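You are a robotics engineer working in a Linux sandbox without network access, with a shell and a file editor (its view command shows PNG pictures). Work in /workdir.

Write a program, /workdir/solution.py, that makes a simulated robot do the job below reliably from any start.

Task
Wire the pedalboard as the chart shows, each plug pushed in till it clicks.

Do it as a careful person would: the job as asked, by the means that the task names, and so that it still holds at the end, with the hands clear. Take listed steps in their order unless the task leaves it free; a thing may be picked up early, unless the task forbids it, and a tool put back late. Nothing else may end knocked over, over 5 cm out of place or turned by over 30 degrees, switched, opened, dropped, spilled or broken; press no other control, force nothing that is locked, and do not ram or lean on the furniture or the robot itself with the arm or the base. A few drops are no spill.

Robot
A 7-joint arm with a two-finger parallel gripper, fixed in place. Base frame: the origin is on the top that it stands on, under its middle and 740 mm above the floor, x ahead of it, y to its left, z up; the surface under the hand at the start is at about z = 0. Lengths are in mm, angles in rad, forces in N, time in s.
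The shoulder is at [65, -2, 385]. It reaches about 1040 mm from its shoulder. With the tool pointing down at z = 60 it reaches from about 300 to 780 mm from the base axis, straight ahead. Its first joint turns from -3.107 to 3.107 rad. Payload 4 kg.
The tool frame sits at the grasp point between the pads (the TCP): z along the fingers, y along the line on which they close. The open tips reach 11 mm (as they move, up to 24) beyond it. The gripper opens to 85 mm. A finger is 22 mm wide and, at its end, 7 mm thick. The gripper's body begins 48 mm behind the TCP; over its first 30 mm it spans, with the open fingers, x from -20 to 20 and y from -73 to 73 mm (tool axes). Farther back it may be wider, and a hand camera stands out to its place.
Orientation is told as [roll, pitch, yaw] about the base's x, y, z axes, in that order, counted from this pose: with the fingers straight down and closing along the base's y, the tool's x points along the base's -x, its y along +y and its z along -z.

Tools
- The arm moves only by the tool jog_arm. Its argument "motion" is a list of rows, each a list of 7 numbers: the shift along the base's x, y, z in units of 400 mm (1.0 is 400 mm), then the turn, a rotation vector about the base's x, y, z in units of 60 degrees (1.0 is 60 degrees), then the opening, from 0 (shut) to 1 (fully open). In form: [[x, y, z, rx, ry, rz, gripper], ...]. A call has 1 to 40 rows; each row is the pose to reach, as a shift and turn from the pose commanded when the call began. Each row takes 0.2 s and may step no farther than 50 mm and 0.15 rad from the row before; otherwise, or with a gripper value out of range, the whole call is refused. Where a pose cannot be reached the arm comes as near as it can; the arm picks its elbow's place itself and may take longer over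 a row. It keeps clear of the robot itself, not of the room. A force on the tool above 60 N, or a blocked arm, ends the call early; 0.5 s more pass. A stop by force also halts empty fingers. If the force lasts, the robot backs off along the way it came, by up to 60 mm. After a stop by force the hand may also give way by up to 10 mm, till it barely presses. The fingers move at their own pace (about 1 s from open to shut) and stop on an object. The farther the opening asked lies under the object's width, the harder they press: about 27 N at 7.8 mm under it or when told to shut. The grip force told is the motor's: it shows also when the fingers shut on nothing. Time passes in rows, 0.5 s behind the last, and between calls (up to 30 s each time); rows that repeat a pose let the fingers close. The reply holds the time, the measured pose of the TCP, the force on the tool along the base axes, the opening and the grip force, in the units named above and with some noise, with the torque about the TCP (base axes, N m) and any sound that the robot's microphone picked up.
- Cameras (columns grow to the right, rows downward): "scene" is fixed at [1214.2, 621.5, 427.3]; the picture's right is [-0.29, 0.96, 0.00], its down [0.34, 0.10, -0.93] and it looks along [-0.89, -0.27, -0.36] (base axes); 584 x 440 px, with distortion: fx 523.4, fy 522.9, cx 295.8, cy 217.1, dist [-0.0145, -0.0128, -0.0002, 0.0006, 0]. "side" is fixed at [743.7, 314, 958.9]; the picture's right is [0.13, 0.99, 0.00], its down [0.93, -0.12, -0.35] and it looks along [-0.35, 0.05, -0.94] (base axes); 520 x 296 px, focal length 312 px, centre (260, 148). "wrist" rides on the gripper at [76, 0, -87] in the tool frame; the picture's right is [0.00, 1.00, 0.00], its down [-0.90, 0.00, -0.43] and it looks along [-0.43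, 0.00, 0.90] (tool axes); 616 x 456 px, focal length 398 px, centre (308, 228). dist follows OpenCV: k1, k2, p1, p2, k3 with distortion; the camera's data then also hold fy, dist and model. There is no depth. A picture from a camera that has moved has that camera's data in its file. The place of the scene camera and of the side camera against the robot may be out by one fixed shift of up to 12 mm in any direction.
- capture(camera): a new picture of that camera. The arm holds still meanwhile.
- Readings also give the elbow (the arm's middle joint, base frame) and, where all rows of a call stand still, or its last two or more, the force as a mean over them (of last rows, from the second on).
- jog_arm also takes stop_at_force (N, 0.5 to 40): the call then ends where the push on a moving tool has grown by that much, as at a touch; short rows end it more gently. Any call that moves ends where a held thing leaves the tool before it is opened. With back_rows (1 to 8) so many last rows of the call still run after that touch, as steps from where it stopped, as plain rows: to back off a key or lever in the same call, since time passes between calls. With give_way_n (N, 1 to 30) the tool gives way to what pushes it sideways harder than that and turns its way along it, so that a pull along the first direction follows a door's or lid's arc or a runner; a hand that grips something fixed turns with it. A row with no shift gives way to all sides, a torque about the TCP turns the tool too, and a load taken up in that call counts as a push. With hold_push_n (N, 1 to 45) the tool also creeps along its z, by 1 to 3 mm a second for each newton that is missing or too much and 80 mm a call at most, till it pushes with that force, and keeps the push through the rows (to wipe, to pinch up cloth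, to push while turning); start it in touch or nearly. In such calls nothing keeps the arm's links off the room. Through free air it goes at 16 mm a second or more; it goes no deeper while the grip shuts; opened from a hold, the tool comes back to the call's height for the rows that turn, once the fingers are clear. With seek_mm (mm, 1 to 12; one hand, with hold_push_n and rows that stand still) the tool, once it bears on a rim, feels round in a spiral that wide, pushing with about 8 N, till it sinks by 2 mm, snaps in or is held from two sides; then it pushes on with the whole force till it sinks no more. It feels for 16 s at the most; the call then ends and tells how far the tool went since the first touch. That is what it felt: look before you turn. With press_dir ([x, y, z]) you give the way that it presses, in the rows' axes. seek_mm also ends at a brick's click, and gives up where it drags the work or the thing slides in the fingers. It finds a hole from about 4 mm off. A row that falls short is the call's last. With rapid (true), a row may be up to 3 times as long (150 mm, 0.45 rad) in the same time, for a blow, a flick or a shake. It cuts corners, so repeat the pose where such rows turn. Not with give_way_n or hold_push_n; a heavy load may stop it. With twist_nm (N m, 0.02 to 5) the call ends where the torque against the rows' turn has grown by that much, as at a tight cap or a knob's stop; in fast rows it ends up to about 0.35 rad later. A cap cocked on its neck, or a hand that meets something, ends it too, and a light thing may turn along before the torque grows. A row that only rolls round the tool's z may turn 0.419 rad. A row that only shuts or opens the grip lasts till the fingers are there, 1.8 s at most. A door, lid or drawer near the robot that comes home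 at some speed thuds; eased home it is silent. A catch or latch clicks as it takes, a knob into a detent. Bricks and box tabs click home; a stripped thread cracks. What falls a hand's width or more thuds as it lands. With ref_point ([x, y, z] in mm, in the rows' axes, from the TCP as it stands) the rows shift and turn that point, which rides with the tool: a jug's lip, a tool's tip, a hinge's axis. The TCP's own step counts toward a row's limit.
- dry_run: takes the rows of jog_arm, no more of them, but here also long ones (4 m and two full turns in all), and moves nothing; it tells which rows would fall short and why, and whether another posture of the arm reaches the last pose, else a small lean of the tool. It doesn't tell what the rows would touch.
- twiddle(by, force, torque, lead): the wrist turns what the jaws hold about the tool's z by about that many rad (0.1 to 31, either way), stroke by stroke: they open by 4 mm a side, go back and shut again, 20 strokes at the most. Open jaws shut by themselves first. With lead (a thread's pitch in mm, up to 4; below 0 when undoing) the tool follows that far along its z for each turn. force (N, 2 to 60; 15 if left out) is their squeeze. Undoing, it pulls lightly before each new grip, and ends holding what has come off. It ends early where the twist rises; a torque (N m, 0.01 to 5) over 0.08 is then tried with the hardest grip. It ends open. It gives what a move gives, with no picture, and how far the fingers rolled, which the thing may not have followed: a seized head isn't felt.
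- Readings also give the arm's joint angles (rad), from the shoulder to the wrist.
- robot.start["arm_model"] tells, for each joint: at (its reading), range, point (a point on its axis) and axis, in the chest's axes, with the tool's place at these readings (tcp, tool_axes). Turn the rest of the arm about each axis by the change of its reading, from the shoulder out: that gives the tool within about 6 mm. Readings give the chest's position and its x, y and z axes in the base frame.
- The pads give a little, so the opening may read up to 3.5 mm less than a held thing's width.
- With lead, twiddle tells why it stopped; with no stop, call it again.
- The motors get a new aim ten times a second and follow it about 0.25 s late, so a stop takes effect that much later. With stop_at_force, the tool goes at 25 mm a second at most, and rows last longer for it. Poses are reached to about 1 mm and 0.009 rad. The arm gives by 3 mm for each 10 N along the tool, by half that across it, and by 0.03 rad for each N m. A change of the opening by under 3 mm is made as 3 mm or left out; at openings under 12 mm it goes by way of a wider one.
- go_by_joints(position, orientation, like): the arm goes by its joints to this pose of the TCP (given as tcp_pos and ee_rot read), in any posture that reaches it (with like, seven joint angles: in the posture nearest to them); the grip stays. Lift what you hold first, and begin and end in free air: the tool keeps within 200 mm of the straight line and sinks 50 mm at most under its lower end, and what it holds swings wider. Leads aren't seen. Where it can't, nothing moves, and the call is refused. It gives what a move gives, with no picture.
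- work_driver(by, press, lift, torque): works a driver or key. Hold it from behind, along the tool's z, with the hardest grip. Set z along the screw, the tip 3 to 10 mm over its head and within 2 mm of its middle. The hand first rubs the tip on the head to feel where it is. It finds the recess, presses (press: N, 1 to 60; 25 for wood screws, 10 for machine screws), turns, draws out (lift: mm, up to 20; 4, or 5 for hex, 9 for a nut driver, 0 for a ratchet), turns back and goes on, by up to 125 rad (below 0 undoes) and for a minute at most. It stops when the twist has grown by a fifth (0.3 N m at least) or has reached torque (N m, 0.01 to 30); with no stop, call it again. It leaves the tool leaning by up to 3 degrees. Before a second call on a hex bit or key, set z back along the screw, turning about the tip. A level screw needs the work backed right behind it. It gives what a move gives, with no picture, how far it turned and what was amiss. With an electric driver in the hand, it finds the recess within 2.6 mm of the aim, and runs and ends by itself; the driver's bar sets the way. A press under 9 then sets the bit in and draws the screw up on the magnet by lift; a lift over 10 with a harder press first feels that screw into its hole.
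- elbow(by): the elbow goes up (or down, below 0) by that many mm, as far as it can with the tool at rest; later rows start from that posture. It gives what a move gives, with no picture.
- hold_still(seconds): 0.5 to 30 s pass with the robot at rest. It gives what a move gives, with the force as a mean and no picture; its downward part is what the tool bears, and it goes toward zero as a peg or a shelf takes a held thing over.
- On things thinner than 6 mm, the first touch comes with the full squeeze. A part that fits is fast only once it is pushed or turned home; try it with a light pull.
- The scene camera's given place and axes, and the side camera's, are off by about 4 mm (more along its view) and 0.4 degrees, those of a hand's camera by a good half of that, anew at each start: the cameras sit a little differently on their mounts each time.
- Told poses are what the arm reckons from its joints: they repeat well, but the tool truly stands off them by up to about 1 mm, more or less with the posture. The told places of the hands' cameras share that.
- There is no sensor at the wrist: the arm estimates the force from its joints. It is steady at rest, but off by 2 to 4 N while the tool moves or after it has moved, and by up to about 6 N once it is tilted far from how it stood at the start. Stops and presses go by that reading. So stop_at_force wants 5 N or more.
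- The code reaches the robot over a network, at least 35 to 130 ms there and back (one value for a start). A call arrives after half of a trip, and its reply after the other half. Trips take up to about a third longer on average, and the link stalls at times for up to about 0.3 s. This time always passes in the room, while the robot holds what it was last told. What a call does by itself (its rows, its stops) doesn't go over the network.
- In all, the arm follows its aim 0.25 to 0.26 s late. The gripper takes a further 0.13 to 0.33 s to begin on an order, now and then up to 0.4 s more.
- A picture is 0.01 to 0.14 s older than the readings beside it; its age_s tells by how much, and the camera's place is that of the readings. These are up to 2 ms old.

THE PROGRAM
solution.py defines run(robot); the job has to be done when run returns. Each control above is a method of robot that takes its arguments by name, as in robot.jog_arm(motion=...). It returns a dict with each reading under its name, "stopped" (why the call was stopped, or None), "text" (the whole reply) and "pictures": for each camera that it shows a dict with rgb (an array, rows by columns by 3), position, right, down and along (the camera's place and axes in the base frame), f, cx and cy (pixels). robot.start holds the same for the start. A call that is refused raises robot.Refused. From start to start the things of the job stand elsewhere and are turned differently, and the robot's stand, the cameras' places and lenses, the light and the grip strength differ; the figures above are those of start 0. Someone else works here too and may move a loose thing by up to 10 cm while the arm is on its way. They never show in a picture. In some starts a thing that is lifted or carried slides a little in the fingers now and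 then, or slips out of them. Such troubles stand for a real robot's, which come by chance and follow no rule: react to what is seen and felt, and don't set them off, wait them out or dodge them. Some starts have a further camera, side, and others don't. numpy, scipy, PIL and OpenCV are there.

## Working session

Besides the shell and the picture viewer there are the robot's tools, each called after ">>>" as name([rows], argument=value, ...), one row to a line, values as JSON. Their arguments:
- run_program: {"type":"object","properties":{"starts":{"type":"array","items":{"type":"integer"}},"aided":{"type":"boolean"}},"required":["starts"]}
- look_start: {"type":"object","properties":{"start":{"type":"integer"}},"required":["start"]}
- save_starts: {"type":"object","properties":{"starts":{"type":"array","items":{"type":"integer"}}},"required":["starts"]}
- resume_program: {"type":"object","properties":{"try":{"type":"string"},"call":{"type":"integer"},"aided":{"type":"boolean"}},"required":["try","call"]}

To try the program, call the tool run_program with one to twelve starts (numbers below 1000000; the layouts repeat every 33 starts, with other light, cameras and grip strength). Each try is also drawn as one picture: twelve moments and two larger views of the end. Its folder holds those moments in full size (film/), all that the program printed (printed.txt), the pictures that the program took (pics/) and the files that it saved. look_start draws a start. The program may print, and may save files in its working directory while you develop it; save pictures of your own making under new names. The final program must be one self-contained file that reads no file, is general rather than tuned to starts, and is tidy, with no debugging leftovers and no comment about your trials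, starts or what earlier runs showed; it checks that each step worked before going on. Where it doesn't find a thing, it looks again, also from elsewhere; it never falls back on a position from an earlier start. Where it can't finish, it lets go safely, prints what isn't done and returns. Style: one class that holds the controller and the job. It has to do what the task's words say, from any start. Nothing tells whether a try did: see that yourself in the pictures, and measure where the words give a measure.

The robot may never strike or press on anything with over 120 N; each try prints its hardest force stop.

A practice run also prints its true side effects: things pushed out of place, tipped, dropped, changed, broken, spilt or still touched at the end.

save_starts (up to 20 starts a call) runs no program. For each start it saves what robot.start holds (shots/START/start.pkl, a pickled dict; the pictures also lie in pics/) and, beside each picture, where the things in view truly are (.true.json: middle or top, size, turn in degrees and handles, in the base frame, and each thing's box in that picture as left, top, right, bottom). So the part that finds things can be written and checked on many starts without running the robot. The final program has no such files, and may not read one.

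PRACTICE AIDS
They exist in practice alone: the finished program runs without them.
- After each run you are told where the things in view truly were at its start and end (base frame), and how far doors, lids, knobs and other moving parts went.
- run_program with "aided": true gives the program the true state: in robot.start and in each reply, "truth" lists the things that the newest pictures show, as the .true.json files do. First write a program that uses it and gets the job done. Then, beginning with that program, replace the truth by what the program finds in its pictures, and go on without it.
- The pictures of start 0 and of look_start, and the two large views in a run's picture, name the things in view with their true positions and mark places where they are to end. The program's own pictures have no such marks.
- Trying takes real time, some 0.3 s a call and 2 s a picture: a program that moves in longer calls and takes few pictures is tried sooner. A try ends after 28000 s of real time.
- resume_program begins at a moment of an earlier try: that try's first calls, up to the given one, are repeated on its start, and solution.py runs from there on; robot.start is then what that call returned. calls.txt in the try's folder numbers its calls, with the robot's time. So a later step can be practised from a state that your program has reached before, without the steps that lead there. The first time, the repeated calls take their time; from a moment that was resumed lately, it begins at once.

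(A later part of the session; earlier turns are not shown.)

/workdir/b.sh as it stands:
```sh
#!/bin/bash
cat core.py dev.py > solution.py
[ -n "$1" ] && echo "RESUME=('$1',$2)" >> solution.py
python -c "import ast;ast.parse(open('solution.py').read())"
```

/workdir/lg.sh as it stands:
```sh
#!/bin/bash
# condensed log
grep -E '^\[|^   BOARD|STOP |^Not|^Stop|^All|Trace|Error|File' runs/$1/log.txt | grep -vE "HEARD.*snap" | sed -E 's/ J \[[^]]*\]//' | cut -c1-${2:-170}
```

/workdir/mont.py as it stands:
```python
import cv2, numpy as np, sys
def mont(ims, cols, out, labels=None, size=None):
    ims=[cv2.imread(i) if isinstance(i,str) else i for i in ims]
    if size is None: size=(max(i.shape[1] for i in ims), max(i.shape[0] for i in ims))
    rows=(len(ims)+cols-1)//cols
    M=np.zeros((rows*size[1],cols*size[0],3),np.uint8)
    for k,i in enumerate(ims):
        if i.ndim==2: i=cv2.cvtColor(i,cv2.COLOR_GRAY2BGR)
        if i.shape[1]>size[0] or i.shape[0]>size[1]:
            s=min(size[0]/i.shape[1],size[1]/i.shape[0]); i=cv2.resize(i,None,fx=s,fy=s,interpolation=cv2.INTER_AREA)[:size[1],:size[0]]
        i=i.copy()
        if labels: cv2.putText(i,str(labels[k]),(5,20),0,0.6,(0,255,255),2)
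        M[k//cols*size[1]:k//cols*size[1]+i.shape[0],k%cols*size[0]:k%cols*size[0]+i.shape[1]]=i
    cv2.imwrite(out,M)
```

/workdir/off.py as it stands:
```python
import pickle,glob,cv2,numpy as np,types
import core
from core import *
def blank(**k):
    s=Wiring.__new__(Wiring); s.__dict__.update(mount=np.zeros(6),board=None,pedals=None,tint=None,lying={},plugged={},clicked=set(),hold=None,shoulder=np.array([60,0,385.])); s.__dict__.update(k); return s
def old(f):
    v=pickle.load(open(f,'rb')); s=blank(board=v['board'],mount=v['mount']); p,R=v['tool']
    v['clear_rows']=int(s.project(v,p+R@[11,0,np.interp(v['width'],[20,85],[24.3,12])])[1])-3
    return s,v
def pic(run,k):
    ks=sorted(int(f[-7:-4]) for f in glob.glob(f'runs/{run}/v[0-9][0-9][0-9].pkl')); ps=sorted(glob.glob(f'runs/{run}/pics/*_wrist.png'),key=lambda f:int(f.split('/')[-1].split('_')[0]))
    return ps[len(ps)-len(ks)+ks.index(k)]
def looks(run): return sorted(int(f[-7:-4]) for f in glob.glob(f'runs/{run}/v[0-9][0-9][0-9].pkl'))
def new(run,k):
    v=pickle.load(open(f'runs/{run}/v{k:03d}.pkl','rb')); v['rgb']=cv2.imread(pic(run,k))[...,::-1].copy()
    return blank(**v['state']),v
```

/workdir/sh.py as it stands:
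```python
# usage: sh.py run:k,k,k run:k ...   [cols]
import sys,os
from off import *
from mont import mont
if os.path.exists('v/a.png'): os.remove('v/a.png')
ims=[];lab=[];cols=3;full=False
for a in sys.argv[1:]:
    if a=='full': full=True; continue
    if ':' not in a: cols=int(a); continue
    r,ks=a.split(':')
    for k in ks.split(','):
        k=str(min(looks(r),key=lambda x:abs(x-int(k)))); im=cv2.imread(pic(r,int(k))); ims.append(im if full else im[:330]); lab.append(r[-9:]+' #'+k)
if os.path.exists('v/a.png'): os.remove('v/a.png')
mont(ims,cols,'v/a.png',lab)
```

```bash
cd /workdir && ./lg.sh 024_start201; ./lg.sh 024_start223; grep -A8 "PLAN ('cord" runs/024_start201/log.txt | cut -c1-130 | head -14
```

```text
[0] SEARCH [272.         503.           0.78394487] 8.214285714285715 [5 3 0 2 1 4]
[10] SEARCH [275.         500.           0.77994487] 8.857142857142858 [5 3 0 2 1 4]
[10] CHART [(3, 5), (1, 3), (4, 1), (2, 4), (0, 2)]
[26] LOCATE red [-213.  -92.    7.   79.    0.] err [-0.8  0.1  0. ] -0
[26] PLAN (-3, 0, 0) cost 0.0 open 23 lean 10 roll 0 firm
[38] LAY [-257.  -90.]
[55] LOCATE red [-167. -101.    7.   80.    0.] err [-0.2  0.4  0. ] 1
[55] PLAN (-3, 0, 0) cost 0.0 open 23 lean 10 roll -0 firm
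[67] LAY [-212. -105.]
[80] CORDTEST yellow
[85] LOCATE yellow [-105.  -80.    7.  102.    0.] err [-0.3  0.6  0. ] -0
[85] PLAN ('cord', 0, 0) cost -4.1 open 17 lean 3 roll -0 LOOSE
[96] TUG
[107] CORDTEST green
[112] LOCATE green [218. -94.   9.  89.   0.] err [-0.8 -1.6  1.6] -1
[112] PLAN ('cord', 0, 0) cost -4.1 open 17 lean 3 roll -2 LOOSE
[123] TUG
Not done: OUT of the green pedal.
Not done: IN of the purple pedal.
Not done: OUT of the blue pedal.
Not done: IN of the green pedal.
Not done: IN of the blue pedal.
Not done: OUT of the orange pedal.
Not done: OUT of the red pedal.
Not done: IN of the orange pedal.
Not done: OUT of the white pedal.
Not done: IN of the red pedal.
[134] END [] real 286
[0] SEARCH [229.         465.           0.78794487] 8.714285714285715 [5 3 0 2 1 4]
[10] SEARCH [242.         468.           0.77994487] 8.357142857142858 [5 3 0 2 1 4]
[10] CHART [(3, 5), (1, 3), (4, 1), (2, 4), (0, 2)]
[25] LOCATE red [-173. -120.    7.   76.    0.] err [ 0.2 -0.9  0. ] -1
[25] PLAN (-3, 0, 0) cost 0.0 open 23 lean 10 roll 0 firm
[37] UNREACHABLE [-251.  -82.   25.]
[37] LAY [-257. -120.]
[61] LOCATE red [-126. -131.    7.   77.    0.] err [ 0.4 -0.2  0. ] 1
[61] PLAN (-3, 0, 0) cost 0.0 open 23 lean 10 roll -0 firm
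[73] LAY [-212. -105.]
[88] CORDTEST yellow
[92] LOCATE yellow [-68. -83.   7.  78.   0.] err [-0.1 -0.4  0. ] -1
[92] PLAN ('cord', 0, 0) cost -4.1 open 17 lean 3 roll 0 LOOSE
[105] TUG
[116] CORDTEST green
[120] LOCATE green [242. -98.   7.  74.   0.] err [-0.1 -1.4  0. ] -0
[120] PLAN ('cord', 0, 0) cost -4.1 open 17 lean 3 roll 0 LOOSE
[132] TUG
Not done: OUT of the green pedal.
Not done: IN of the purple pedal.
Not done: OUT of the blue pedal.
Not done: IN of the green pedal.
Not done: IN of the blue pedal.
Not done: OUT of the orange pedal.
Not done: OUT of the red pedal.
Not done: IN of the orange pedal.
Not done: OUT of the white pedal.
Not done: IN of the red pedal.
[144] END [] real 314
[85] PLAN ('cord', 0, 0) cost -4.1 open 17 lean 3 roll -0 LOOSE
    jog#54 2  at [ -93.9 -133.2  121.8] err [ 0.3 -0.1 -0.2] 0.2 F [ 0.1 -1.8 -0.1] w 32.9 J [1.3, 0.7, 0.6, 2.0, -0.8, 0.6, -0.8]
    jog#55 1  at [ -93.7 -133.3  121.8] err [ 0.5 -0.2 -0.2] 0.2 F [ 0.  -1.6  0.9] w 16.7 J [1.3, 0.7, 0.6, 2.0, -0.8, 0.6, -0.8]
    jog#56 24 stop=8 at [ -94.9 -128.5   25.8] err [ 0.4 -0.3 -0.3] 0.1 F [-0.6 -1.6  0.6] w 16.7 J [1.2, 0.9, 0.3, 2.0, -1.0, 0.4
    jog#57 1  at [ -95.3 -128.2   25.1] err [ 0.  0. -0.] 0.2 F [-0.5 -1.2  0.8] w 16.7 J [1.2, 0.9, 0.3, 2.0, -1.0, 0.4, -0.6] 
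    jog#58 1  at [ -95.2 -128.2   25.2] err [ 0.1 -0.1  0.1] 0.2 F [-0.2 -1.1  0.7] w 3.7 J [1.2, 0.9, 0.3, 2.0, -1.0, 0.4, -0.6] 
[96] TUG
    jog#59 16 stop=9 at [ -86.7 -198.    27.7] err [ 0.4 -0.3 -0.4] 0.2 F [-1.6 -0.9  0.6] w 3.7 J [1.0, 0.9, 0.3, 2.0, -0.9, 0.4,
    jog#60 1  at [ -86.7 -197.7   27.7] err [ 0.5 -0.  -0.4] 0.2 F [-1.4 -1.1  0.7] w 21.7 J [1.0, 0.9, 0.3, 2.0, -0.9, 0.4, -0.5]
--
[112] PLAN ('cord', 0, 0) cost -4.1 open 17 lean 3 roll -2 LOOSE
    jog#69 2  at [ 212.2 -148.1  121.8] err [-0.1  0.1 -0.2] 0.2 F [ 0.4 -1.9  1.3] w 16.4 J [1.0, 1.3, 0.7, 0.6, -0.7, 1.3, -1.4]
    jog#70 1  at [ 212.1 -148.   121.6] err [-0.2  0.2 -0.4] 0.1 F [ 0.4 -2.   1.4] w 16.4 J [1.0, 1.3, 0.7, 0.6, -0.7, 1.3, -1.4]
    jog#71 23 stop=8 at [ 216.6 -143.2   26.4] err [ 0.9  0.1 -0.3] 0.1 F [-1.  -1.7  0.9] w 16.4 J [1.0, 1.4, 0.6, 0.5, -0.7, 1.2
```

```bash
cd /workdir && python sh.py full 2 024_start201:4 021_start202:4
```

```text
(no output)
```

View /workdir/v/a.png

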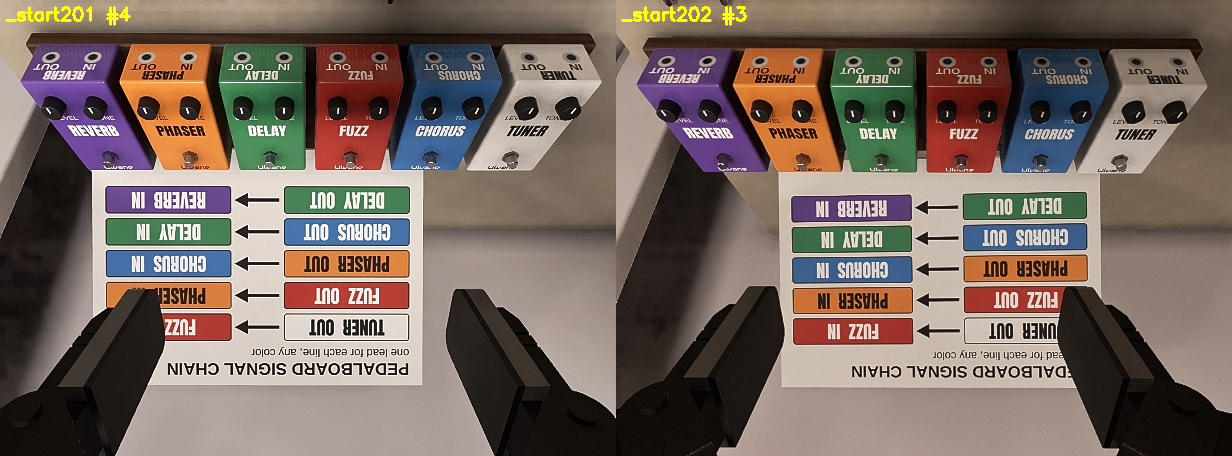

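```bash
cd /workdir && ./b.sh && python -c "
s=[330000+33*i*7+l for i,l in enumerate([0,3,6,8,12,17,19,21,25,26,29,31])]
print(s,[x%33 for x in s])"
```

```text
[330000, 330234, 330468, 330701, 330936, 331172, 331405, 331638, 331873, 332105, 332339, 332572] [0, 3, 6, 8, 12, 17, 19, 21, 25, 26, 29, 31]
```

>>> run_program(starts=[330000,330234,330468,330701,330936,331172,331405,331638,331873,332105,332339,332572])

```text
start 330000: the program ran to its end; ended at 414 s after 224 calls; force stops 0; side effects: none; picture: runs/025_start330000/film.png
truly, at the start (base frame, mm): red patch lead middle [316.0, 180.0, 3.0]; red patch plug middle [226.0, 287.0, 7.0], turned 30.0 degrees; red patch plug middle [267.0, 311.0, 7.0], turned 30.0 degrees; yellow patch lead middle [412.0, 267.0, 3.0]; yellow patch plug middle [313.0, 359.0, 7.0], turned 37.0 degrees; yellow patch plug middle [352.0, 387.0, 7.0], turned 37.0 degrees; blue patch lead middle [490.0, 317.0, 3.0]; blue patch plug middle [402.0, 421.0, 7.0], turned 30.0 degrees; blue patch plug middle [443.0, 445.0, 7.0], turned 30.0 degrees; white patch lead middle [567.0, 416.0, 3.0]; white patch plug middle [455.0, 495.0, 7.0], turned 44.0 degrees; white patch plug middle [489.0, 529.0, 7.0], turned 44.0 degrees; green patch lead middle [700.0, 541.0, 2.0]; green patch plug middle [563.0, 553.0, 7.0], turned 75.0 degrees; green patch plug middle [575.0, 599.0, 7.0], turned 75.0 degrees
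truly, at the end (base frame, mm): red patch lead middle [445.0, 430.0, 33.0]; red patch plug middle [266.0, 408.0, 44.0], turned 46.0 degrees; red patch plug middle [464.0, 609.0, 44.0], turned 45.0 degrees; yellow patch lead middle [371.0, 331.0, 23.0]; yellow patch plug middle [234.0, 375.0, 44.0], turned 46.0 degrees; yellow patch plug middle [324.0, 466.0, 44.0], turned 45.0 degrees; blue patch lead middle [429.0, 388.0, 23.0]; blue patch plug middle [292.0, 433.0, 44.0], turned 46.0 degrees; blue patch plug middle [381.0, 525.0, 44.0], turned 45.0 degrees; white patch lead middle [486.0, 444.0, 23.0]; white patch plug middle [350.0, 491.0, 44.0], turned 46.0 degrees; white patch plug middle [439.0, 583.0, 44.0], turned 45.0 degrees; green patch lead middle [544.0, 502.0, 23.0]; green patch plug middle [407.0, 550.0, 44.0], turned 46.0 degrees; green patch plug middle [496.0, 641.0, 44.0], turned 45.0 degrees; pedalboard middle [306.0, 567.0, 43.0], turned 45.0 degrees
10 clicked

start 330234: the program ran to its end; ended at 480 s after 255 calls; force stops 0; side effects: none; picture: runs/025_start330234/film.png
truly, at the start (base frame, mm): red patch lead middle [278.0, 189.0, 3.0]; red patch plug middle [181.0, 290.0, 7.0], turned 34.0 degrees; red patch plug middle [221.0, 317.0, 7.0], turned 34.0 degrees; yellow patch lead middle [372.0, 319.0, 5.0]; yellow patch plug middle [247.0, 372.0, 7.0], turned 57.0 degrees; yellow patch plug middle [276.0, 410.0, 7.0], turned 55.0 degrees; blue patch lead middle [422.0, 353.0, 4.0]; blue patch plug middle [320.0, 440.0, 7.0], turned 41.0 degrees; blue patch plug middle [355.0, 474.0, 7.0], turned 37.0 degrees; white patch lead middle [504.0, 426.0, 3.0]; white patch plug middle [399.0, 514.0, 7.0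], turned 40.0 degrees; white patch plug middle [435.0, 544.0, 7.0], turned 40.0 degrees; green patch lead middle [599.0, 511.0, 3.0]; green patch plug middle [487.0, 592.0, 7.0], turned 44.0 degrees; green patch plug middle [522.0, 625.0, 7.0], turned 44.0 degrees; pedalboard middle [221.0, 550.0, 43.0], turned 45.0 degrees
truly, at the end (base frame, mm): red patch lead middle [360.0, 412.0, 33.0]; red patch plug middle [180.0, 392.0, 44.0], turned 45.0 degrees; red patch plug middle [380.0, 590.0, 44.0], turned 44.0 degrees; yellow patch lead middle [283.0, 313.0, 25.0]; yellow patch plug middle [147.0, 360.0, 44.0], turned 45.0 degrees; yellow patch plug middle [238.0, 449.0, 44.0], turned 45.0 degrees; blue patch lead middle [341.0, 369.0, 22.0]; blue patch plug middle [206.0, 416.0, 44.0], turned 45.0 degrees; blue patch plug middle [296.0, 507.0, 44.0], turned 45.0 degrees; white patch lead middle [401.0, 426.0, 23.0]; white patch plug middle [264.0, 474.0, 44.0], turned 45.0 degrees; white patch plug middle [355.0, 564.0, 44.0], turned 45.0 degrees; green patch lead middle [459.0, 484.0, 23.0]; green patch plug middle [322.0, 533.0, 44.0], turned 45.0 degrees; green patch plug middle [412.0, 623.0, 44.0], turned 45.0 degrees; pedalboard middle [221.0, 550.0, 43.0], turned 45.0 degrees
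10 clicked

start 330468: the program ran to its end; ended at 496 s after 263 calls; force stops 0; side effects: none; picture: runs/025_start330468/film.png
truly, at the start (base frame, mm): red patch lead middle [427.0, 171.0, 6.0]; red patch plug middle [308.0, 227.0, 9.0], turned -108.0 degrees; red patch plug middle [326.0, 266.0, 7.0], turned -138.0 degrees; yellow patch lead middle [511.0, 240.0, 3.0]; yellow patch plug middle [405.0, 317.0, 7.0], turned 43.0 degrees; yellow patch plug middle [430.0, 352.0, 7.0], turned 41.0 degrees; blue patch lead middle [569.0, 383.0, 3.0]; blue patch plug middle [446.0, 442.0, 7.0], turned 54.0 degrees; blue patch plug middle [474.0, 481.0, 7.0], turned 54.0 degrees; white patch lead middle [644.0, 417.0, 3.0]; white patch plug middle [539.0, 504.0, 7.0], turned 40.0 degrees; white patch plug middle [575.0, 535.0, 7.0], turned 40.0 degrees; green patch lead middle [738.0, 457.0, 3.0]; green patch plug middle [631.0, 545.0, 7.0], turned 40.0 degrees; green patch plug middle [668.0, 576.0, 7.0], turned 40.0 degrees; pedalboard middle [327.0, 530.0, 43.0], turned 46.0 degrees
truly, at the end (base frame, mm): red patch lead middle [451.0, 407.0, 42.0]; red patch plug middle [289.0, 370.0, 44.0], turned -135.0 degrees; red patch plug middle [485.0, 573.0, 44.0], turned -134.0 degrees; yellow patch lead middle [394.0, 294.0, 22.0]; yellow patch plug middle [258.0, 337.0, 44.0], turned 46.0 degrees; yellow patch plug middle [346.0, 429.0, 44.0], turned 46.0 degrees; blue patch lead middle [451.0, 352.0, 23.0]; blue patch plug middle [314.0, 397.0, 44.0], turned 46.0 degrees; blue patch plug middle [403.0, 488.0, 44.0], turned 46.0 degrees; white patch lead middle [508.0, 409.0, 23.0]; white patch plug middle [371.0, 456.0, 44.0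], turned 46.0 degrees; white patch plug middle [460.0, 547.0, 44.0], turned 46.0 degrees; green patch lead middle [566.0, 467.0, 23.0]; green patch plug middle [428.0, 514.0, 44.0], turned 46.0 degrees; green patch plug middle [517.0, 606.0, 44.0], turned 46.0 degrees; pedalboard middle [327.0, 530.0, 43.0], turned 46.0 degrees
10 clicked

start 330701: the program ran to its end; ended at 484 s after 257 calls; force stops 0; side effects: none; picture: runs/025_start330701/film.png
truly, at the start (base frame, mm): red patch lead middle [539.0, -92.0, 7.0]; red patch plug middle [430.0, -4.0, 7.0], turned 44.0 degrees; red patch plug middle [465.0, 26.0, 7.0], turned 36.0 degrees; yellow patch lead middle [563.0, -54.0, 11.0]; yellow patch plug middle [558.0, 75.0, 7.0], turned -173.0 degrees; yellow patch plug middle [610.0, 70.0, 7.0], turned 157.0 degrees; blue patch lead middle [673.0, -75.0, 3.0]; blue patch plug middle [641.0, 58.0, 7.0], turned 3.0 degrees; blue patch plug middle [689.0, 61.0, 7.0], turned 3.0 degrees; white patch lead middle [759.0, -69.0, 3.0]; white patch plug middle [745.0, 67.0, 7.0], turned -4.0 degrees; white patch plug middle [793.0, 63.0, 7.0], turned -4.0 degrees; green patch lead middle [902.0, -64.0, 3.0]; green patch plug middle [862.0, 68.0, 7.0], turned 7.0 degrees; green patch plug middle [910.0, 74.0, 7.0], turned 7.0 degrees; pedalboard middle [634.0, 234.0, 43.0], turned 2.0 degrees
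truly, at the end (base frame, mm): red patch lead middle [642.0, 40.0, 33.0]; red patch plug middle [496.0, 145.0, 44.0], turned 2.0 degrees; red patch plug middle [778.0, 157.0, 44.0], turned 2.0 degrees; yellow patch lead middle [522.0, 23.0, 33.0]; yellow patch plug middle [450.0, 144.0, 44.0], turned -178.0 degrees; yellow patch plug middle [578.0, 149.0, 44.0], turned 3.0 degrees; blue patch lead middle [600.0, 20.0, 22.0]; blue patch plug middle [532.0, 147.0, 44.0], turned 2.0 degrees; blue patch plug middle [660.0, 151.0, 44.0], turned 2.0 degrees; white patch lead middle [683.0, 22.0, 23.0]; white patch plug middle [614.0, 150.0, 44.0], turned 2.0 degrees; white patch plug middle [742.0, 155.0, 44.0], turned 2.0 degrees; green patch lead middle [763.0, 24.0, 23.0]; green patch plug middle [696.0, 154.0, 44.0], turned 2.0 degrees; green patch plug middle [824.0, 157.0, 44.0], turned 2.0 degrees; pedalboard middle [634.0, 234.0, 43.0], turned 2.0 degrees
10 clicked

start 330936: the program ran to its end; ended at 485 s after 267 calls; force stops 0; side effects: none; picture: runs/025_start330936/film.png
truly, at the start (base frame, mm): red patch lead middle [233.0, -24.0, 3.0]; red patch plug middle [276.0, 109.0, 7.0], turned -28.0 degrees; red patch plug middle [319.0, 86.0, 7.0], turned -28.0 degrees; yellow patch lead middle [429.0, 13.0, 3.0]; yellow patch plug middle [392.0, 143.0, 7.0], turned 5.0 degrees; yellow patch plug middle [440.0, 147.0, 7.0], turned 5.0 degrees; blue patch lead middle [524.0, 22.0, 3.0]; blue patch plug middle [491.0, 154.0, 7.0], turned 4.0 degrees; blue patch plug middle [538.0, 158.0, 7.0], turned 4.0 degrees; white patch lead middle [613.0, -8.0, 3.0]; white patch plug middle [595.0, 128.0, 7.0], turned -3.0 degrees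; white patch plug middle [643.0, 126.0, 7.0], turned -3.0 degrees; green patch lead middle [704.0, -40.0, 3.0]; green patch plug middle [697.0, 98.0, 7.0], turned -7.0 degrees; green patch plug middle [744.0, 92.0, 7.0], turned -7.0 degrees; wiring chart middle [500.0, 475.0, 133.0], turned -1.0 degrees
truly, at the end (base frame, mm): red patch lead middle [472.0, 94.0, 32.0]; red patch plug middle [330.0, 206.0, 44.0], turned 1.0 degrees; red patch plug middle [612.0, 206.0, 44.0], turned -1.0 degrees; yellow patch lead middle [349.0, 79.0, 22.0]; yellow patch plug middle [284.0, 206.0, 44.0], turned 0.0 degrees; yellow patch plug middle [412.0, 207.0, 44.0], turned 0.0 degrees; blue patch lead middle [430.0, 77.0, 23.0]; blue patch plug middle [366.0, 206.0, 44.0], turned 0.0 degrees; blue patch plug middle [494.0, 207.0, 44.0], turned 0.0 degrees; white patch lead middle [511.0, 76.0, 23.0]; white patch plug middle [448.0, 205.0, 44.0], turned 0.0 degrees; white patch plug middle [576.0, 207.0, 44.0], turned 0.0 degrees; green patch lead middle [593.0, 75.0, 23.0]; green patch plug middle [530.0, 207.0, 44.0], turned 0.0 degrees; green patch plug middle [658.0, 207.0, 44.0], turned 0.0 degrees; pedalboard middle [471.0, 290.0, 43.0], turned 0.0 degrees
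10 clicked

start 331172: the program ran to its end; ended at 449 s after 247 calls; force stops 0; side effects: none; picture: runs/025_start331172/film.png
truly, at the start (base frame, mm): red patch lead middle [439.0, 146.0, 6.0]; red patch plug middle [311.0, 184.0, 8.0], turned -102.0 degrees; red patch plug middle [332.0, 232.0, 7.0], turned -131.0 degrees; yellow patch lead middle [559.0, 219.0, 3.0]; yellow patch plug middle [436.0, 265.0, 7.0], turned 57.0 degrees; yellow patch plug middle [455.0, 310.0, 7.0], turned 56.0 degrees; blue patch lead middle [611.0, 310.0, 4.0]; blue patch plug middle [479.0, 350.0, 7.0], turned 63.0 degrees; blue patch plug middle [500.0, 387.0, 7.0], turned 65.0 degrees; white patch lead middle [656.0, 333.0, 4.0]; white patch plug middle [545.0, 413.0, 7.0], turned 47.0 degrees; white patch plug middle [581.0, 448.0, 7.0], turned 42.0 degrees; green patch lead middle [716.0, 466.0, 3.0]; green patch plug middle [596.0, 535.0, 7.0], turned 50.0 degrees; green patch plug middle [627.0, 572.0, 7.0], turned 50.0 degrees
truly, at the end (base frame, mm): red patch lead middle [471.0, 365.0, 41.0]; red patch plug middle [308.0, 327.0, 44.0], turned -134.0 degrees; red patch plug middle [505.0, 530.0, 44.0], turned -134.0 degrees; yellow patch lead middle [414.0, 252.0, 22.0]; yellow patch plug middle [277.0, 294.0, 44.0], turned 46.0 degrees; yellow patch plug middle [365.0, 386.0, 44.0], turned 46.0 degrees; blue patch lead middle [467.0, 310.0, 24.0]; blue patch plug middle [333.0, 353.0, 44.0], turned 46.0 degrees; blue patch plug middle [422.0, 445.0, 44.0], turned 46.0 degrees; white patch lead middle [518.0, 358.0, 25.0]; white patch plug middle [390.0, 412.0, 44.0], turned 46.0 degrees; white patch plug middle [479.0, 504.0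, 44.0], turned 46.0 degrees; green patch lead middle [585.0, 424.0, 24.0]; green patch plug middle [448.0, 471.0, 44.0], turned 46.0 degrees; green patch plug middle [536.0, 563.0, 44.0], turned 46.0 degrees; pedalboard middle [346.0, 487.0, 43.0], turned 46.0 degrees
10 clicked

start 331405: the program ran to its end; ended at 472 s after 253 calls; force stops 0; side effects: none; picture: runs/025_start331405/film.png
truly, at the start (base frame, mm): red patch lead middle [360.0, 128.0, 3.0]; red patch plug middle [236.0, 194.0, 7.0], turned 52.0 degrees; red patch plug middle [266.0, 231.0, 7.0], turned 52.0 degrees; yellow patch lead middle [423.0, 236.0, 3.0]; yellow patch plug middle [305.0, 301.0, 7.0], turned 51.0 degrees; yellow patch plug middle [335.0, 339.0, 7.0], turned 51.0 degrees; blue patch lead middle [507.0, 292.0, 3.0]; blue patch plug middle [389.0, 361.0, 7.0], turned 50.0 degrees; blue patch plug middle [420.0, 397.0, 7.0], turned 50.0 degrees; white patch lead middle [570.0, 368.0, 3.0]; white patch plug middle [461.0, 451.0, 7.0], turned 43.0 degrees; white patch plug middle [496.0, 484.0, 7.0], turned 43.0 degrees; green patch lead middle [648.0, 420.0, 3.0]; green patch plug middle [533.0, 496.0, 7.0], turned 47.0 degrees; green patch plug middle [566.0, 531.0, 7.0], turned 47.0 degrees
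truly, at the end (base frame, mm): red patch lead middle [394.0, 319.0, 32.0]; red patch plug middle [215.0, 297.0, 44.0], turned 46.0 degrees; red patch plug middle [413.0, 497.0, 44.0], turned 45.0 degrees; yellow patch lead middle [319.0, 221.0, 22.0]; yellow patch plug middle [183.0, 264.0, 44.0], turned 46.0 degrees; yellow patch plug middle [272.0, 356.0, 44.0], turned 45.0 degrees; blue patch lead middle [377.0, 277.0, 23.0]; blue patch plug middle [239.0, 323.0, 44.0], turned 45.0 degrees; blue patch plug middle [330.0, 414.0, 44.0], turned 45.0 degrees; white patch lead middle [435.0, 335.0, 23.0]; white patch plug middle [298.0, 381.0, 44.0], turned 45.0 degrees; white patch plug middle [387.0, 472.0, 44.0], turned 45.0 degrees; green patch lead middle [493.0, 391.0, 23.0]; green patch plug middle [355.0, 440.0, 44.0], turned 45.0 degrees; green patch plug middle [446.0, 530.0, 44.0], turned 45.0 degrees; pedalboard middle [254.0, 456.0, 43.0], turned 45.0 degrees
10 clicked

start 331638: the program ran to its end; ended at 494 s after 256 calls; force stops 0; side effects: none; picture: runs/025_start331638/film.png
truly, at the start (base frame, mm): red patch lead middle [276.0, 133.0, 3.0]; red patch plug middle [190.0, 244.0, 7.0], turned 28.0 degrees; red patch plug middle [233.0, 266.0, 7.0], turned 28.0 degrees; yellow patch lead middle [439.0, 279.0, 5.0]; yellow patch plug middle [307.0, 307.0, 7.0], turned 69.0 degrees; yellow patch plug middle [325.0, 350.0, 7.0], turned 67.0 degrees; blue patch lead middle [470.0, 321.0, 3.0]; blue patch plug middle [361.0, 401.0, 7.0], turned 45.0 degrees; blue patch plug middle [384.0, 427.0, 7.0], turned 48.0 degrees; white patch lead middle [532.0, 411.0, 3.0]; white patch plug middle [419.0, 488.0, 7.0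], turned 46.0 degrees; white patch plug middle [452.0, 523.0, 7.0], turned 46.0 degrees; green patch lead middle [657.0, 442.0, 3.0]; green patch plug middle [534.0, 505.0, 7.0], turned 53.0 degrees; green patch plug middle [563.0, 543.0, 7.0], turned 53.0 degrees; belt transmitter middle [235.0, -260.0, 76.0], turned 135.0 degrees
truly, at the end (base frame, mm): red patch lead middle [368.0, 351.0, 32.0]; red patch plug middle [188.0, 329.0, 44.0], turned 46.0 degrees; red patch plug middle [386.0, 529.0, 44.0], turned 45.0 degrees; yellow patch lead middle [294.0, 252.0, 22.0]; yellow patch plug middle [157.0, 295.0, 44.0], turned 46.0 degrees; yellow patch plug middle [246.0, 386.0, 44.0], turned 46.0 degrees; blue patch lead middle [351.0, 309.0, 23.0]; blue patch plug middle [214.0, 354.0, 44.0], turned 46.0 degrees; blue patch plug middle [304.0, 445.0, 44.0], turned 46.0 degrees; white patch lead middle [408.0, 366.0, 23.0]; white patch plug middle [271.0, 413.0, 44.0], turned 46.0 degrees; white patch plug middle [361.0, 504.0, 44.0], turned 46.0 degrees; green patch lead middle [467.0, 425.0, 23.0]; green patch plug middle [329.0, 471.0, 44.0], turned 46.0 degrees; green patch plug middle [418.0, 563.0, 44.0], turned 46.0 degrees; pedalboard middle [228.0, 488.0, 43.0], turned 46.0 degrees
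10 clicked

start 331873: the program ran to its end; ended at 484 s after 259 calls; force stops 0; side effects: none; picture: runs/025_start331873/film.png
truly, at the start (base frame, mm): red patch lead middle [292.0, 164.0, 3.0]; red patch plug middle [198.0, 268.0, 7.0], turned 32.0 degrees; red patch plug middle [239.0, 293.0, 7.0], turned 32.0 degrees; yellow patch lead middle [339.0, 272.0, 3.0]; yellow patch plug middle [246.0, 369.0, 7.0], turned 34.0 degrees; yellow patch plug middle [286.0, 396.0, 7.0], turned 34.0 degrees; blue patch lead middle [440.0, 389.0, 3.0]; blue patch plug middle [316.0, 446.0, 7.0], turned 55.0 degrees; blue patch plug middle [343.0, 486.0, 7.0], turned 55.0 degrees; white patch lead middle [521.0, 435.0, 5.0]; white patch plug middle [406.0, 509.0, 7.0], turned 48.0 degrees; white patch plug middle [435.0, 541.0, 7.0], turned 47.0 degrees; green patch lead middle [562.0, 471.0, 3.0]; green patch plug middle [476.0, 578.0, 7.0], turned 29.0 degrees; green patch plug middle [518.0, 602.0, 7.0], turned 29.0 degrees; wiring chart middle [10.0, 614.0, 133.0], turned 46.0 degrees
truly, at the end (base frame, mm): red patch lead middle [328.0, 382.0, 32.0]; red patch plug middle [148.0, 361.0, 44.0], turned 45.0 degrees; red patch plug middle [347.0, 561.0, 44.0], turned 45.0 degrees; yellow patch lead middle [252.0, 284.0, 22.0]; yellow patch plug middle [116.0, 329.0, 44.0], turned 45.0 degrees; yellow patch plug middle [206.0, 419.0, 44.0], turned 45.0 degrees; blue patch lead middle [310.0, 340.0, 23.0]; blue patch plug middle [174.0, 387.0, 44.0], turned 45.0 degrees; blue patch plug middle [264.0, 477.0, 44.0], turned 45.0 degrees; white patch lead middle [369.0, 397.0, 23.0]; white patch plug middle [232.0, 445.0, 44.0],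 turned 45.0 degrees; white patch plug middle [322.0, 535.0, 44.0], turned 45.0 degrees; green patch lead middle [427.0, 454.0, 23.0]; green patch plug middle [290.0, 503.0, 44.0], turned 45.0 degrees; green patch plug middle [380.0, 593.0, 44.0], turned 45.0 degrees; pedalboard middle [189.0, 520.0, 43.0], turned 45.0 degrees
10 clicked

start 332105: the program ran to its end; ended at 474 s after 264 calls; force stops 0; side effects: none; picture: runs/025_start332105/film.png
truly, at the start (base frame, mm): red patch lead middle [316.0, 156.0, 3.0]; red patch plug middle [222.0, 259.0, 7.0], turned 33.0 degrees; red patch plug middle [262.0, 285.0, 7.0], turned 33.0 degrees; yellow patch lead middle [402.0, 208.0, 3.0]; yellow patch plug middle [309.0, 306.0, 7.0], turned 33.0 degrees; yellow patch plug middle [349.0, 332.0, 7.0], turned 33.0 degrees; blue patch lead middle [460.0, 304.0, 3.0]; blue patch plug middle [354.0, 390.0, 7.0], turned 41.0 degrees; blue patch plug middle [390.0, 421.0, 7.0], turned 41.0 degrees; white patch lead middle [562.0, 347.0, 3.0]; white patch plug middle [447.0, 422.0, 7.0], turned 47.0 degrees; white patch plug middle [480.0, 457.0, 7.0], turned 47.0 degrees; green patch lead middle [641.0, 492.0, 3.0]; green patch plug middle [508.0, 528.0, 7.0], turned 65.0 degrees; green patch plug middle [528.0, 572.0, 7.0], turned 65.0 degrees
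truly, at the end (base frame, mm): red patch lead middle [396.0, 392.0, 32.0]; red patch plug middle [216.0, 367.0, 44.0], turned 47.0 degrees; red patch plug middle [411.0, 570.0, 44.0], turned 45.0 degrees; yellow patch lead middle [321.0, 292.0, 23.0]; yellow patch plug middle [184.0, 334.0, 44.0], turned 46.0 degrees; yellow patch plug middle [272.0, 427.0, 44.0], turned 46.0 degrees; blue patch lead middle [378.0, 349.0, 23.0]; blue patch plug middle [241.0, 394.0, 44.0], turned 46.0 degrees; blue patch plug middle [330.0, 485.0, 44.0], turned 46.0 degrees; white patch lead middle [436.0, 408.0, 23.0]; white patch plug middle [298.0, 452.0, 44.0], turned 46.0 degrees; white patch plug middle [386.0, 545.0, 44.0], turned 46.0 degrees; green patch lead middle [493.0, 466.0, 23.0]; green patch plug middle [355.0, 511.0, 44.0], turned 46.0 degrees; green patch plug middle [443.0, 604.0, 44.0], turned 46.0 degrees; pedalboard middle [253.0, 527.0, 43.0], turned 46.0 degrees
10 clicked

start 332339: the program ran to its end; ended at 578 s after 319 calls; force stops 0; side effects: none; picture: runs/025_start332339/film.png
truly, at the start (base frame, mm): red patch lead middle [284.0, 157.0, 3.0]; red patch plug middle [199.0, 268.0, 7.0], turned 28.0 degrees; red patch plug middle [241.0, 290.0, 7.0], turned 28.0 degrees; yellow patch lead middle [366.0, 283.0, 3.0]; yellow patch plug middle [250.0, 351.0, 7.0], turned 49.0 degrees; yellow patch plug middle [282.0, 388.0, 7.0], turned 49.0 degrees; blue patch lead middle [439.0, 368.0, 3.0]; blue patch plug middle [314.0, 424.0, 7.0], turned 56.0 degrees; blue patch plug middle [341.0, 463.0, 7.0], turned 56.0 degrees; white patch lead middle [512.0, 400.0, 3.0]; white patch plug middle [396.0, 474.0, 7.0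], turned 48.0 degrees; white patch plug middle [428.0, 509.0, 7.0], turned 48.0 degrees; green patch lead middle [543.0, 487.0, 3.0]; green patch plug middle [472.0, 605.0, 7.0], turned 21.0 degrees; green patch plug middle [517.0, 622.0, 7.0], turned 21.0 degrees; pedalboard middle [233.0, 556.0, 43.0], turned 46.0 degrees
truly, at the end (base frame, mm): red patch lead middle [374.0, 419.0, 32.0]; red patch plug middle [194.0, 397.0, 44.0], turned 46.0 degrees; red patch plug middle [392.0, 598.0, 44.0], turned 45.0 degrees; yellow patch lead middle [299.0, 321.0, 23.0]; yellow patch plug middle [162.0, 364.0, 44.0], turned 46.0 degrees; yellow patch plug middle [251.0, 456.0, 44.0], turned 46.0 degrees; blue patch lead middle [356.0, 378.0, 23.0]; blue patch plug middle [219.0, 423.0, 44.0], turned 46.0 degrees; blue patch plug middle [308.0, 515.0, 44.0], turned 45.0 degrees; white patch lead middle [414.0, 435.0, 23.0]; white patch plug middle [277.0, 481.0, 44.0], turned 46.0 degrees; white patch plug middle [366.0, 573.0, 44.0], turned 45.0 degrees; green patch lead middle [472.0, 493.0, 23.0]; green patch plug middle [334.0, 540.0, 44.0], turned 46.0 degrees; green patch plug middle [424.0, 631.0, 44.0], turned 45.0 degrees; pedalboard middle [233.0, 556.0, 43.0], turned 46.0 degrees
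10 clicked

start 332572: the program ran to its end; ended at 474 s after 261 calls; force stops 0; side effects: none; picture: runs/025_start332572/film.png
truly, at the start (base frame, mm): red patch lead middle [299.0, -3.0, 3.0]; red patch plug middle [253.0, 129.0, 7.0], turned 9.0 degrees; red patch plug middle [300.0, 137.0, 7.0], turned 9.0 degrees; yellow patch lead middle [387.0, -14.0, 6.0]; yellow patch plug middle [364.0, 113.0, 8.0], turned -163.0 degrees; yellow patch plug middle [424.0, 112.0, 7.0], turned 160.0 degrees; blue patch lead middle [502.0, -1.0, 6.0]; blue patch plug middle [478.0, 135.0, 7.0], turned 1.0 degrees; blue patch plug middle [521.0, 131.0, 7.0], turned 0.0 degrees; white patch lead middle [563.0, -23.0, 4.0]; white patch plug middle [563.0, 113.0, 7.0], turned -8.0 degrees; white patch plug middle [611.0, 106.0, 7.0], turned -11.0 degrees; green patch lead middle [650.0, -29.0, 3.0]; green patch plug middle [674.0, 107.0, 7.0], turned -20.0 degrees; green patch plug middle [719.0, 91.0, 7.0], turned -20.0 degrees
truly, at the end (base frame, mm): red patch lead middle [483.0, 99.0, 27.0]; red patch plug middle [337.0, 213.0, 44.0], turned -1.0 degrees; red patch plug middle [619.0, 206.0, 44.0], turned -2.0 degrees; yellow patch lead middle [355.0, 95.0, 29.0]; yellow patch plug middle [291.0, 214.0, 44.0], turned 179.0 degrees; yellow patch plug middle [419.0, 209.0, 44.0], turned 178.0 degrees; blue patch lead middle [433.0, 79.0, 31.0]; blue patch plug middle [373.0, 211.0, 44.0], turned -1.0 degrees; blue patch plug middle [501.0, 209.0, 44.0], turned -2.0 degrees; white patch lead middle [500.0, 80.0, 25.0]; white patch plug middle [455.0, 209.0, 44.0], turned -1.0 degrees; white patch plug middle [583.0, 206.0, 44.0],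 turned -2.0 degrees; green patch lead middle [593.0, 75.0, 22.0]; green patch plug middle [537.0, 207.0, 44.0], turned -1.0 degrees; green patch plug middle [665.0, 205.0, 44.0], turned -2.0 degrees; pedalboard middle [480.0, 292.0, 43.0], turned -1.0 degrees
10 clicked
```

```bash
cd /workdir && ls runs | tail -14 && ./an.sh '025_*' 40 | cut -c1-150; ls runs/025_start330000 | grep -v pkl; cat runs/025_start330000/printed.txt | head -5 | cut -c1-300
```

```text
024_start201
024_start223
025_start330000
025_start330234
025_start330468
025_start330701
025_start330936
025_start331172
025_start331405
025_start331638
025_start331873
025_start332105
025_start332339
025_start332572
== 025_start330000
y1 [26] LOCATE yellow [-146. -84. 7. 81. 0.]
y4 [63] LOCATE yellow [-87. -82. 7. 61. 0.]
b3 [96] LOCATE blue [ -38. -107. 7. 75. 0.]
b6 [131] LOCATE blue [ 15. -111. 7. 51. 0.]
w5 [166] LOCATE white [ 54. -93. 9. 88. 0.]
w8 [203] LOCATE white [104. -88. 9. 58. -0.]
g7 [236] LOCATE green [ 174. -127. 7. 120. -0.]
g10 [275] LOCATE green [212. -87. 7. 53. 0.]
r9 [308] LOCATE red [-211. -88. 7. 74. -0.]
r2 [373] LOCATE red [-181. -159. 8. 164. 0.]
r2 [396] HELD 0.75 [ 0.9 0.3 17.6 17.2] moved [ 0.3 0.3 -1.2 6.9] tiperr
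r2 [414] END all real 1377
== 025_start330234
 [25] LOCATE red [-213. -92. 7. 79. -0.]
 [38] LAY [-257. -90.]
 [57] LOCATE red [-167. -101. 7. 80. -0.]
 [69] LAY [-212. -105.]
y1 [87] LOCATE yellow [-105. -80. 7. 102. 0.]
y4 [122] LOCATE yellow [-55. -47. 7. 88. 0.]
y4 jog#83 6 stop=7 at [-59.3 -44.6 61.8] F [-1.5 -2.3 -0.8] w 14.4 STOP r6
b3 [154] LOCATE blue [ 4. -48. 7. 58. -0.]
b6 [193] LOCATE blue [ 29. -97. 7. 50. 0.]
w5 [229] LOCATE white [100. -87. 9. 84. 0.]
w8 [267] LOCATE white [144. -88. 9. 48. -0.]
w8 jog#162 6 stop=7 at [104.6 -45.2 61.5] F [ 0.9 -1.3 -0.9] w 14.0 STOP r6
g7 [302] LOCATE green [218. -94. 8. 89. 0.]
g10 [342] LOCATE green [259. -91. 7. 43. 0.]
r9 [378] LOCATE red [-212. -104. 7. 91. -0.]
r2 [440] LOCATE red [-183. -159. 8. 165. 0.]
r2 [462] HELD 0.76 [ 1.8 -0.1 16.9 18.1] moved [ 0.4 -0.1 -1.6 7.9] tiperr
r2 [480] END all real 1579
== 025_start330468
 [10] CHART None
 [27] LOCATE red [-228. -132. 7. 116. -0.]
 [40] LAY [-257. -135.]
y1 [58] LOCATE yellow [ -99. -140. 7. 87. 0.]
y4 [96] LOCATE yellow [ -42. -113. 7. 41. 0.]
b3 [131] LOCATE blue [ 21. -82. 7. 99. 0.]
b6 [170] LOCATE blue [ 63. -70. 7. 54. 0.]
w5 [202] LOCATE white [ 129. -105. 7. 84. -0.]
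w8 [243] LOCATE white [ 171. -105. 7. 38. 0.]
g7 [280] LOCATE green [ 222. -143. 7. 84. 0.]
g10 [321] LOCATE green [ 266. -138. 7. 28. 0.]
g10 [321] PLAN (-3, 0, 0) cost 5.0 open 23 lean 24 roll -3 LOOSE
g10 [336] LAY [ 150. -135.]
g10 [355] LOCATE green [ 163. -130. 7. 44. 0.]
r9 [391] LOCATE red [-207. -136. 7. 63. -0.]
r2 [455] LOCATE red [-224. -158. 7. 167. 0.]
r2 [496] END all real 1586
== 025_start330701
 [27] LOCATE red [-208. -164. 7. 132. 0.]
 [39] LAY [-257. -150.]
y1 [58] LOCATE yellow [ -81. -102. 7. 72. 0.]
y4 [93] LOCATE yellow [ -57. -113. 7. 47. -0.]
b3 [128] LOCATE blue [ 2. -112. 7. 91. 0.]
b6 [167] LOCATE blue [ 49. -104. 7. 52. 0.]
w5 [202] LOCATE white [ 105. -108. 9. 83. 0.]
w8 [242] LOCATE white [ 151. -106. 8. 42. 0.]
g7 [278] LOCATE green [ 223. -112. 7. 93. 0.]
g10 [317] LOCATE green [ 263. -100. 8. 40. 0.]
g10 [317] PLAN (-7, 0, 0) cost 4.4 open 23 lean 9 roll -27 LOOSE
g10 [330] LAY [160. -90.]
g10 [349] LOCATE green [165. -82. 7. 59. 0.]
r9 [383] LOCATE red [-205. -89. 7. 148. 0.]
r2 [446] LOCATE red [-207. -129. 15. 165. 14.]
r2 [483] END all real 1637
== 025_start330936
 [26] LOCATE red [-199. -114. 7. 61. -0.]
 [38] LAY [-257. -75.]
 [57] LOCATE red [-156. -137. 7. 62. 0.]
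 [69] LAY [-212. -90.]
y1 [88] LOCATE yellow [-78. -82. 7. 95. 0.]
y1 jog#63 6 stop=7 at [-186. -53.6 64.4] F [1.5 0.4 0.9] w 14.4 STOP r6
y4 [130] LOCATE yellow [-35. -74. 7. 54. -0.]
b3 [164] LOCATE blue [ 20. -71. 7. 94. 0.]
b6 [201] LOCATE blue [ 62. -65. 7. 56. -0.]
w5 [234] LOCATE white [125. -98. 8. 86. 0.]
w8 [273] LOCATE white [167. -95. 8. 42. 0.]
g7 [308] LOCATE green [ 225. -127. 7. 83. 0.]
g10 [348] LOCATE green [ 267. -124. 7. 33. 0.]
r9 [385] LOCATE red [-213. -90. 7. 88. 0.]
r2 [446] LOCATE red [-185. -154. 8. 165. 0.]
r2 [469] HELD 0.77 [-4.2 0.3 18.4 17.9] moved [-1.5 0.3 -0.5 7.6] tiperr
r2 [485] END all real 1590
== 025_start331172
 [24] LOCATE red [-241. -114. 7. 122. -0.]
 [37] LAY [-257. -120.]
y1 [53] LOCATE yellow [ -98. -150. 7. 101. 0.]
y4 [90] LOCATE yellow [ -51. -110. 7. 48. -0.]
b3 [126] LOCATE blue [ -3. -126. 7. 108. -0.]
b6 [167] LOCATE blue [ 50. -68. 7. 67. 0.]
w5 [201] LOCATE white [ 87. -112. 7. 37. 0.]
w8 [239] LOCATE white [ 132. -142. 8. 34. 0.]
g7 [276] LOCATE green [209. -82. 7. 94. 0.]
g10 [313] LOCATE green [249. -76. 8. 48. 0.]
r9 [347] LOCATE red [-211. -131. 7. 65. -0.]
r2 [410] LOCATE red [-224. -157. 7. 168. 0.]
r2 [449] END all real 1533
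== 025_start331405
 [24] LOCATE red [-200. -105. 7. 97. -0.]
 [37] LAY [-257. -150.]
 [58] LOCATE red [-152. -102. 7. 92. 0.]
 [70] LAY [-212. -105.]
y1 [88] LOCATE yellow [-75. -79. 7. 95. 0.]
y4 [122] LOCATE yellow [-31. -72. 7. 55. 0.]
b3 [154] LOCATE blue [ 28. -99. 7. 94. -0.]
b6 [191] LOCATE blue [ 70. -88. 7. 48. 0.]
w5 [224] LOCATE white [142. -87. 9. 85. 0.]
w8 [263] LOCATE white [180. -88. 8. 40. 0.]
g7 [297] LOCATE green [ 224. -106. 8. 91. 0.]
g10 [335] LOCATE green [ 264. -100. 7. 40. 0.]
r9 [372] LOCATE red [-212. -108. 7. 104. -0.]
r2 [433] LOCATE red [-184. -166. 8. 165. 0.]
r2 [455] HELD 0.74 [ 4.8 0.7 16.8 18. ] moved [ 3.6 0.7 -1.7 7.7] tiperr
r2 [471] END all real 1596
== 025_start331638
 [23] LOCATE red [-203. -78. 7. 72. -0.]
 [36] LAY [-257. -75.]
 [55] LOCATE red [-157. -93. 7. 72. -0.]
 [68] LAY [-212. -90.]
y1 [87] LOCATE yellow [ -71. -118. 7. 113. 0.]
y4 [124] LOCATE yellow [-30. -86. 7. 48. -0.]
b3 [159] LOCATE blue [ 32. -92. 7. 89. 0.]
b6 [199] LOCATE blue [ 63. -84. 7. 51. -0.]
w5 [235] LOCATE white [136. -73. 7. 89. -0.]
w8 [277] LOCATE white [175. -72. 8. 46. 0.]
g7 [312] LOCATE green [ 228. -143. 7. 97. 0.]
g10 [353] LOCATE green [ 270. -124. 7. 32. 0.]
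r9 [391] LOCATE red [-212. -90. 7. 91. 0.]
r2 [453] LOCATE red [-185. -154. 9. 162. 0.]
r2 [476] HELD 0.73 [-1.4 -0.7 17.7 17. ] moved [-2.3 -0.7 -0.2 6.9] tiperr
r2 [493] END all real 1629
== 025_start331873
 [25] LOCATE red [-173. -119. 7. 77. -0.]
 [37] UNREACHABLE [-252. -82. 25.]
 [37] LAY [-257. -120.]
 [59] LOCATE red [-126. -130. 7. 75. -0.]
 [72] LAY [-212. -105.]
y1 [92] LOCATE yellow [-68. -82. 7. 79. 0.]
y4 [127] LOCATE yellow [-25. -88. 7. 48. -0.]
b3 [159] LOCATE blue [ 39. -78. 7. 100. -0.]
b6 [197] LOCATE blue [ 78. -65. 7. 53. -0.]
w5 [230] LOCATE white [148. -97. 7. 92. 0.]
w8 [270] LOCATE white [183. -91. 7. 40. 0.]
g7 [306] LOCATE green [243. -97. 7. 74. 0.]
g10 [347] LOCATE green [ 280. -108. 7. 34. 0.]
r9 [383] LOCATE red [-214. -105. 7. 93. 0.]
r9 [383] UNREACHABLE [-213. -112. 27.]
r9 [383] UNREACHABLE [-213. -109. 25.]
r9 [383] UNREACHABLE [-210. -112. 28.]
r9 [383] UNREACHABLE [-211. -109. 27.]
r9 [383] UNREACHABLE [-213. -112. 27.]
r9 [383] UNREACHABLE [-213. -109. 25.]
r2 [446] LOCATE red [-184. -158. 7. 163. 0.]
r2 [467] HELD 0.74 [ 1.1 0.2 15.9 17.6] moved [ 0.1 0.2 -2.9 7.5] tiperr
r2 [484] END all real 1629
== 025_start332105
 [25] LOCATE red [-220. -92. 7. 75. 0.]
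 [37] LAY [-257. -90.]
 [56] LOCATE red [-173. -104. 7. 75. -0.]
 [68] LAY [-212. -105.]
y1 [86] LOCATE yellow [-126. -124. 7. 77. 0.]
y4 [124] LOCATE yellow [ -67. -125. 7. 49. -0.]
b3 [160] LOCATE blue [ -27. -102. 7. 82. -0.]
b6 [195] LOCATE blue [ 22. -99. 7. 54. 0.]
w5 [227] LOCATE white [ 59. -149. 8. 89. -0.]
w8 [265] LOCATE white [ 117. -132. 9. 39. 0.]
g7 [302] LOCATE green [ 181. -117. 7. 109. -0.]
g10 [340] LOCATE green [222. -90. 7. 49. -0.]
r9 [373] LOCATE red [-209. -110. 7. 91. 0.]
r2 [435] LOCATE red [-186. -158. 7. 163. 0.]
r2 [457] HELD 0.76 [ 1.1 0.7 18.7 16.9] moved [-0.5 0.7 -0.8 6.7] tiperr
r2 [474] END all real 1572
== 025_start332339
 [11] CHART None
 [27] LOCATE red [-232. -113. 7. 72. 0.]
 [40] LAY [-257. -120.]
 [56] LOCATE red [-187. -128. 7. 72. 0.]
 [69] LAY [-212. -135.]
y1 [86] LOCATE yellow [-134. -92. 7. 94. 0.]
y4 [121] LOCATE yellow [-81. -78. 7. 62. 0.]
b3 [153] LOCATE blue [-37. -87. 7. 101. 0.]
b6 [190] LOCATE blue [ 10. -72. 7. 66. 0.]
w5 [221] LOCATE white [ 56. -109. 7. 91. -0.]
w8 [257] LOCATE white [108. -99. 8. 51. 0.]
g7 [292] LOCATE green [198. -73. 8. 65. 0.]
g10 [328] LOCATE green [239. -92. 7. 46. 0.]
g10 [346] NOT FACING
g10 [346] LAY None
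g10 [358] LOCATE green [190. -70. 7. 60. 0.]
g10 [375] NOT FACING
g10 [375] LAY None
g10 [387] LOCATE green [190. -70. 7. 61. -0.]
g10 [403] NOT FACING
g10 [403] LAY None
g10 [417] LOCATE green [190. -69. 7. 61. 0.]
g10 [434] NOT FACING
g10 [434] LAY None
g10 [446] LOCATE green [190. -69. 7. 62. 0.]
r9 [479] LOCATE red [-212. -134. 7. 90. 0.]
r2 [539] LOCATE red [-184. -159. 7. 164. 0.]
r2 [562] HELD 0.73 [ 0.2 0.5 17.4 17.5] moved [-0.8 0.5 -2. 7. ] tiperr
r2 [578] END all real 1837
== 025_start332572
 [22] LOCATE red [-223. -102. 7. 101. 0.]
 [33] LAY [-257. -75.]
 [50] LOCATE red [-173. -87. 7. 90. 0.]
 [62] LAY [-212. -75.]
y1 [80] LOCATE yellow [-111. -116. 7. 108. 0.]
y4 [116] LOCATE yellow [-96. -94. 7. 13. -0.]
y4 [134] HELD 0.57 [-3.6 0. 17.6 18.7] moved [-1.7 0. -2. 8.4] tiperr
b3 [150] LOCATE blue [ 1. -93. 7. 92. -0.]
b6 [188] LOCATE blue [ 57. -68. 7. 68. 0.]
w5 [220] LOCATE white [ 91. -91. 7. 46. -0.]
w8 [258] LOCATE white [ 126. -132. 8. 37. 0.]
g7 [293] LOCATE green [ 196. -117. 7. 71. 0.]
g10 [331] LOCATE green [ 239. -126. 7. 36. 0.]
r9 [367] LOCATE red [-212. -77. 7. 92. 0.]
r2 [431] LOCATE red [-122. -110. 9. 149. 0.]
r2 jog#246 6 stop=7 at [-140.8 -55.5 64.4] F [ 1.6 -2.6 -1.9] w 14.0 STOP r4
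r2 [474] END all real 1683
calls.txt
film
film.png
log.txt
pics
printed.txt
solution.py
10 clicked
```

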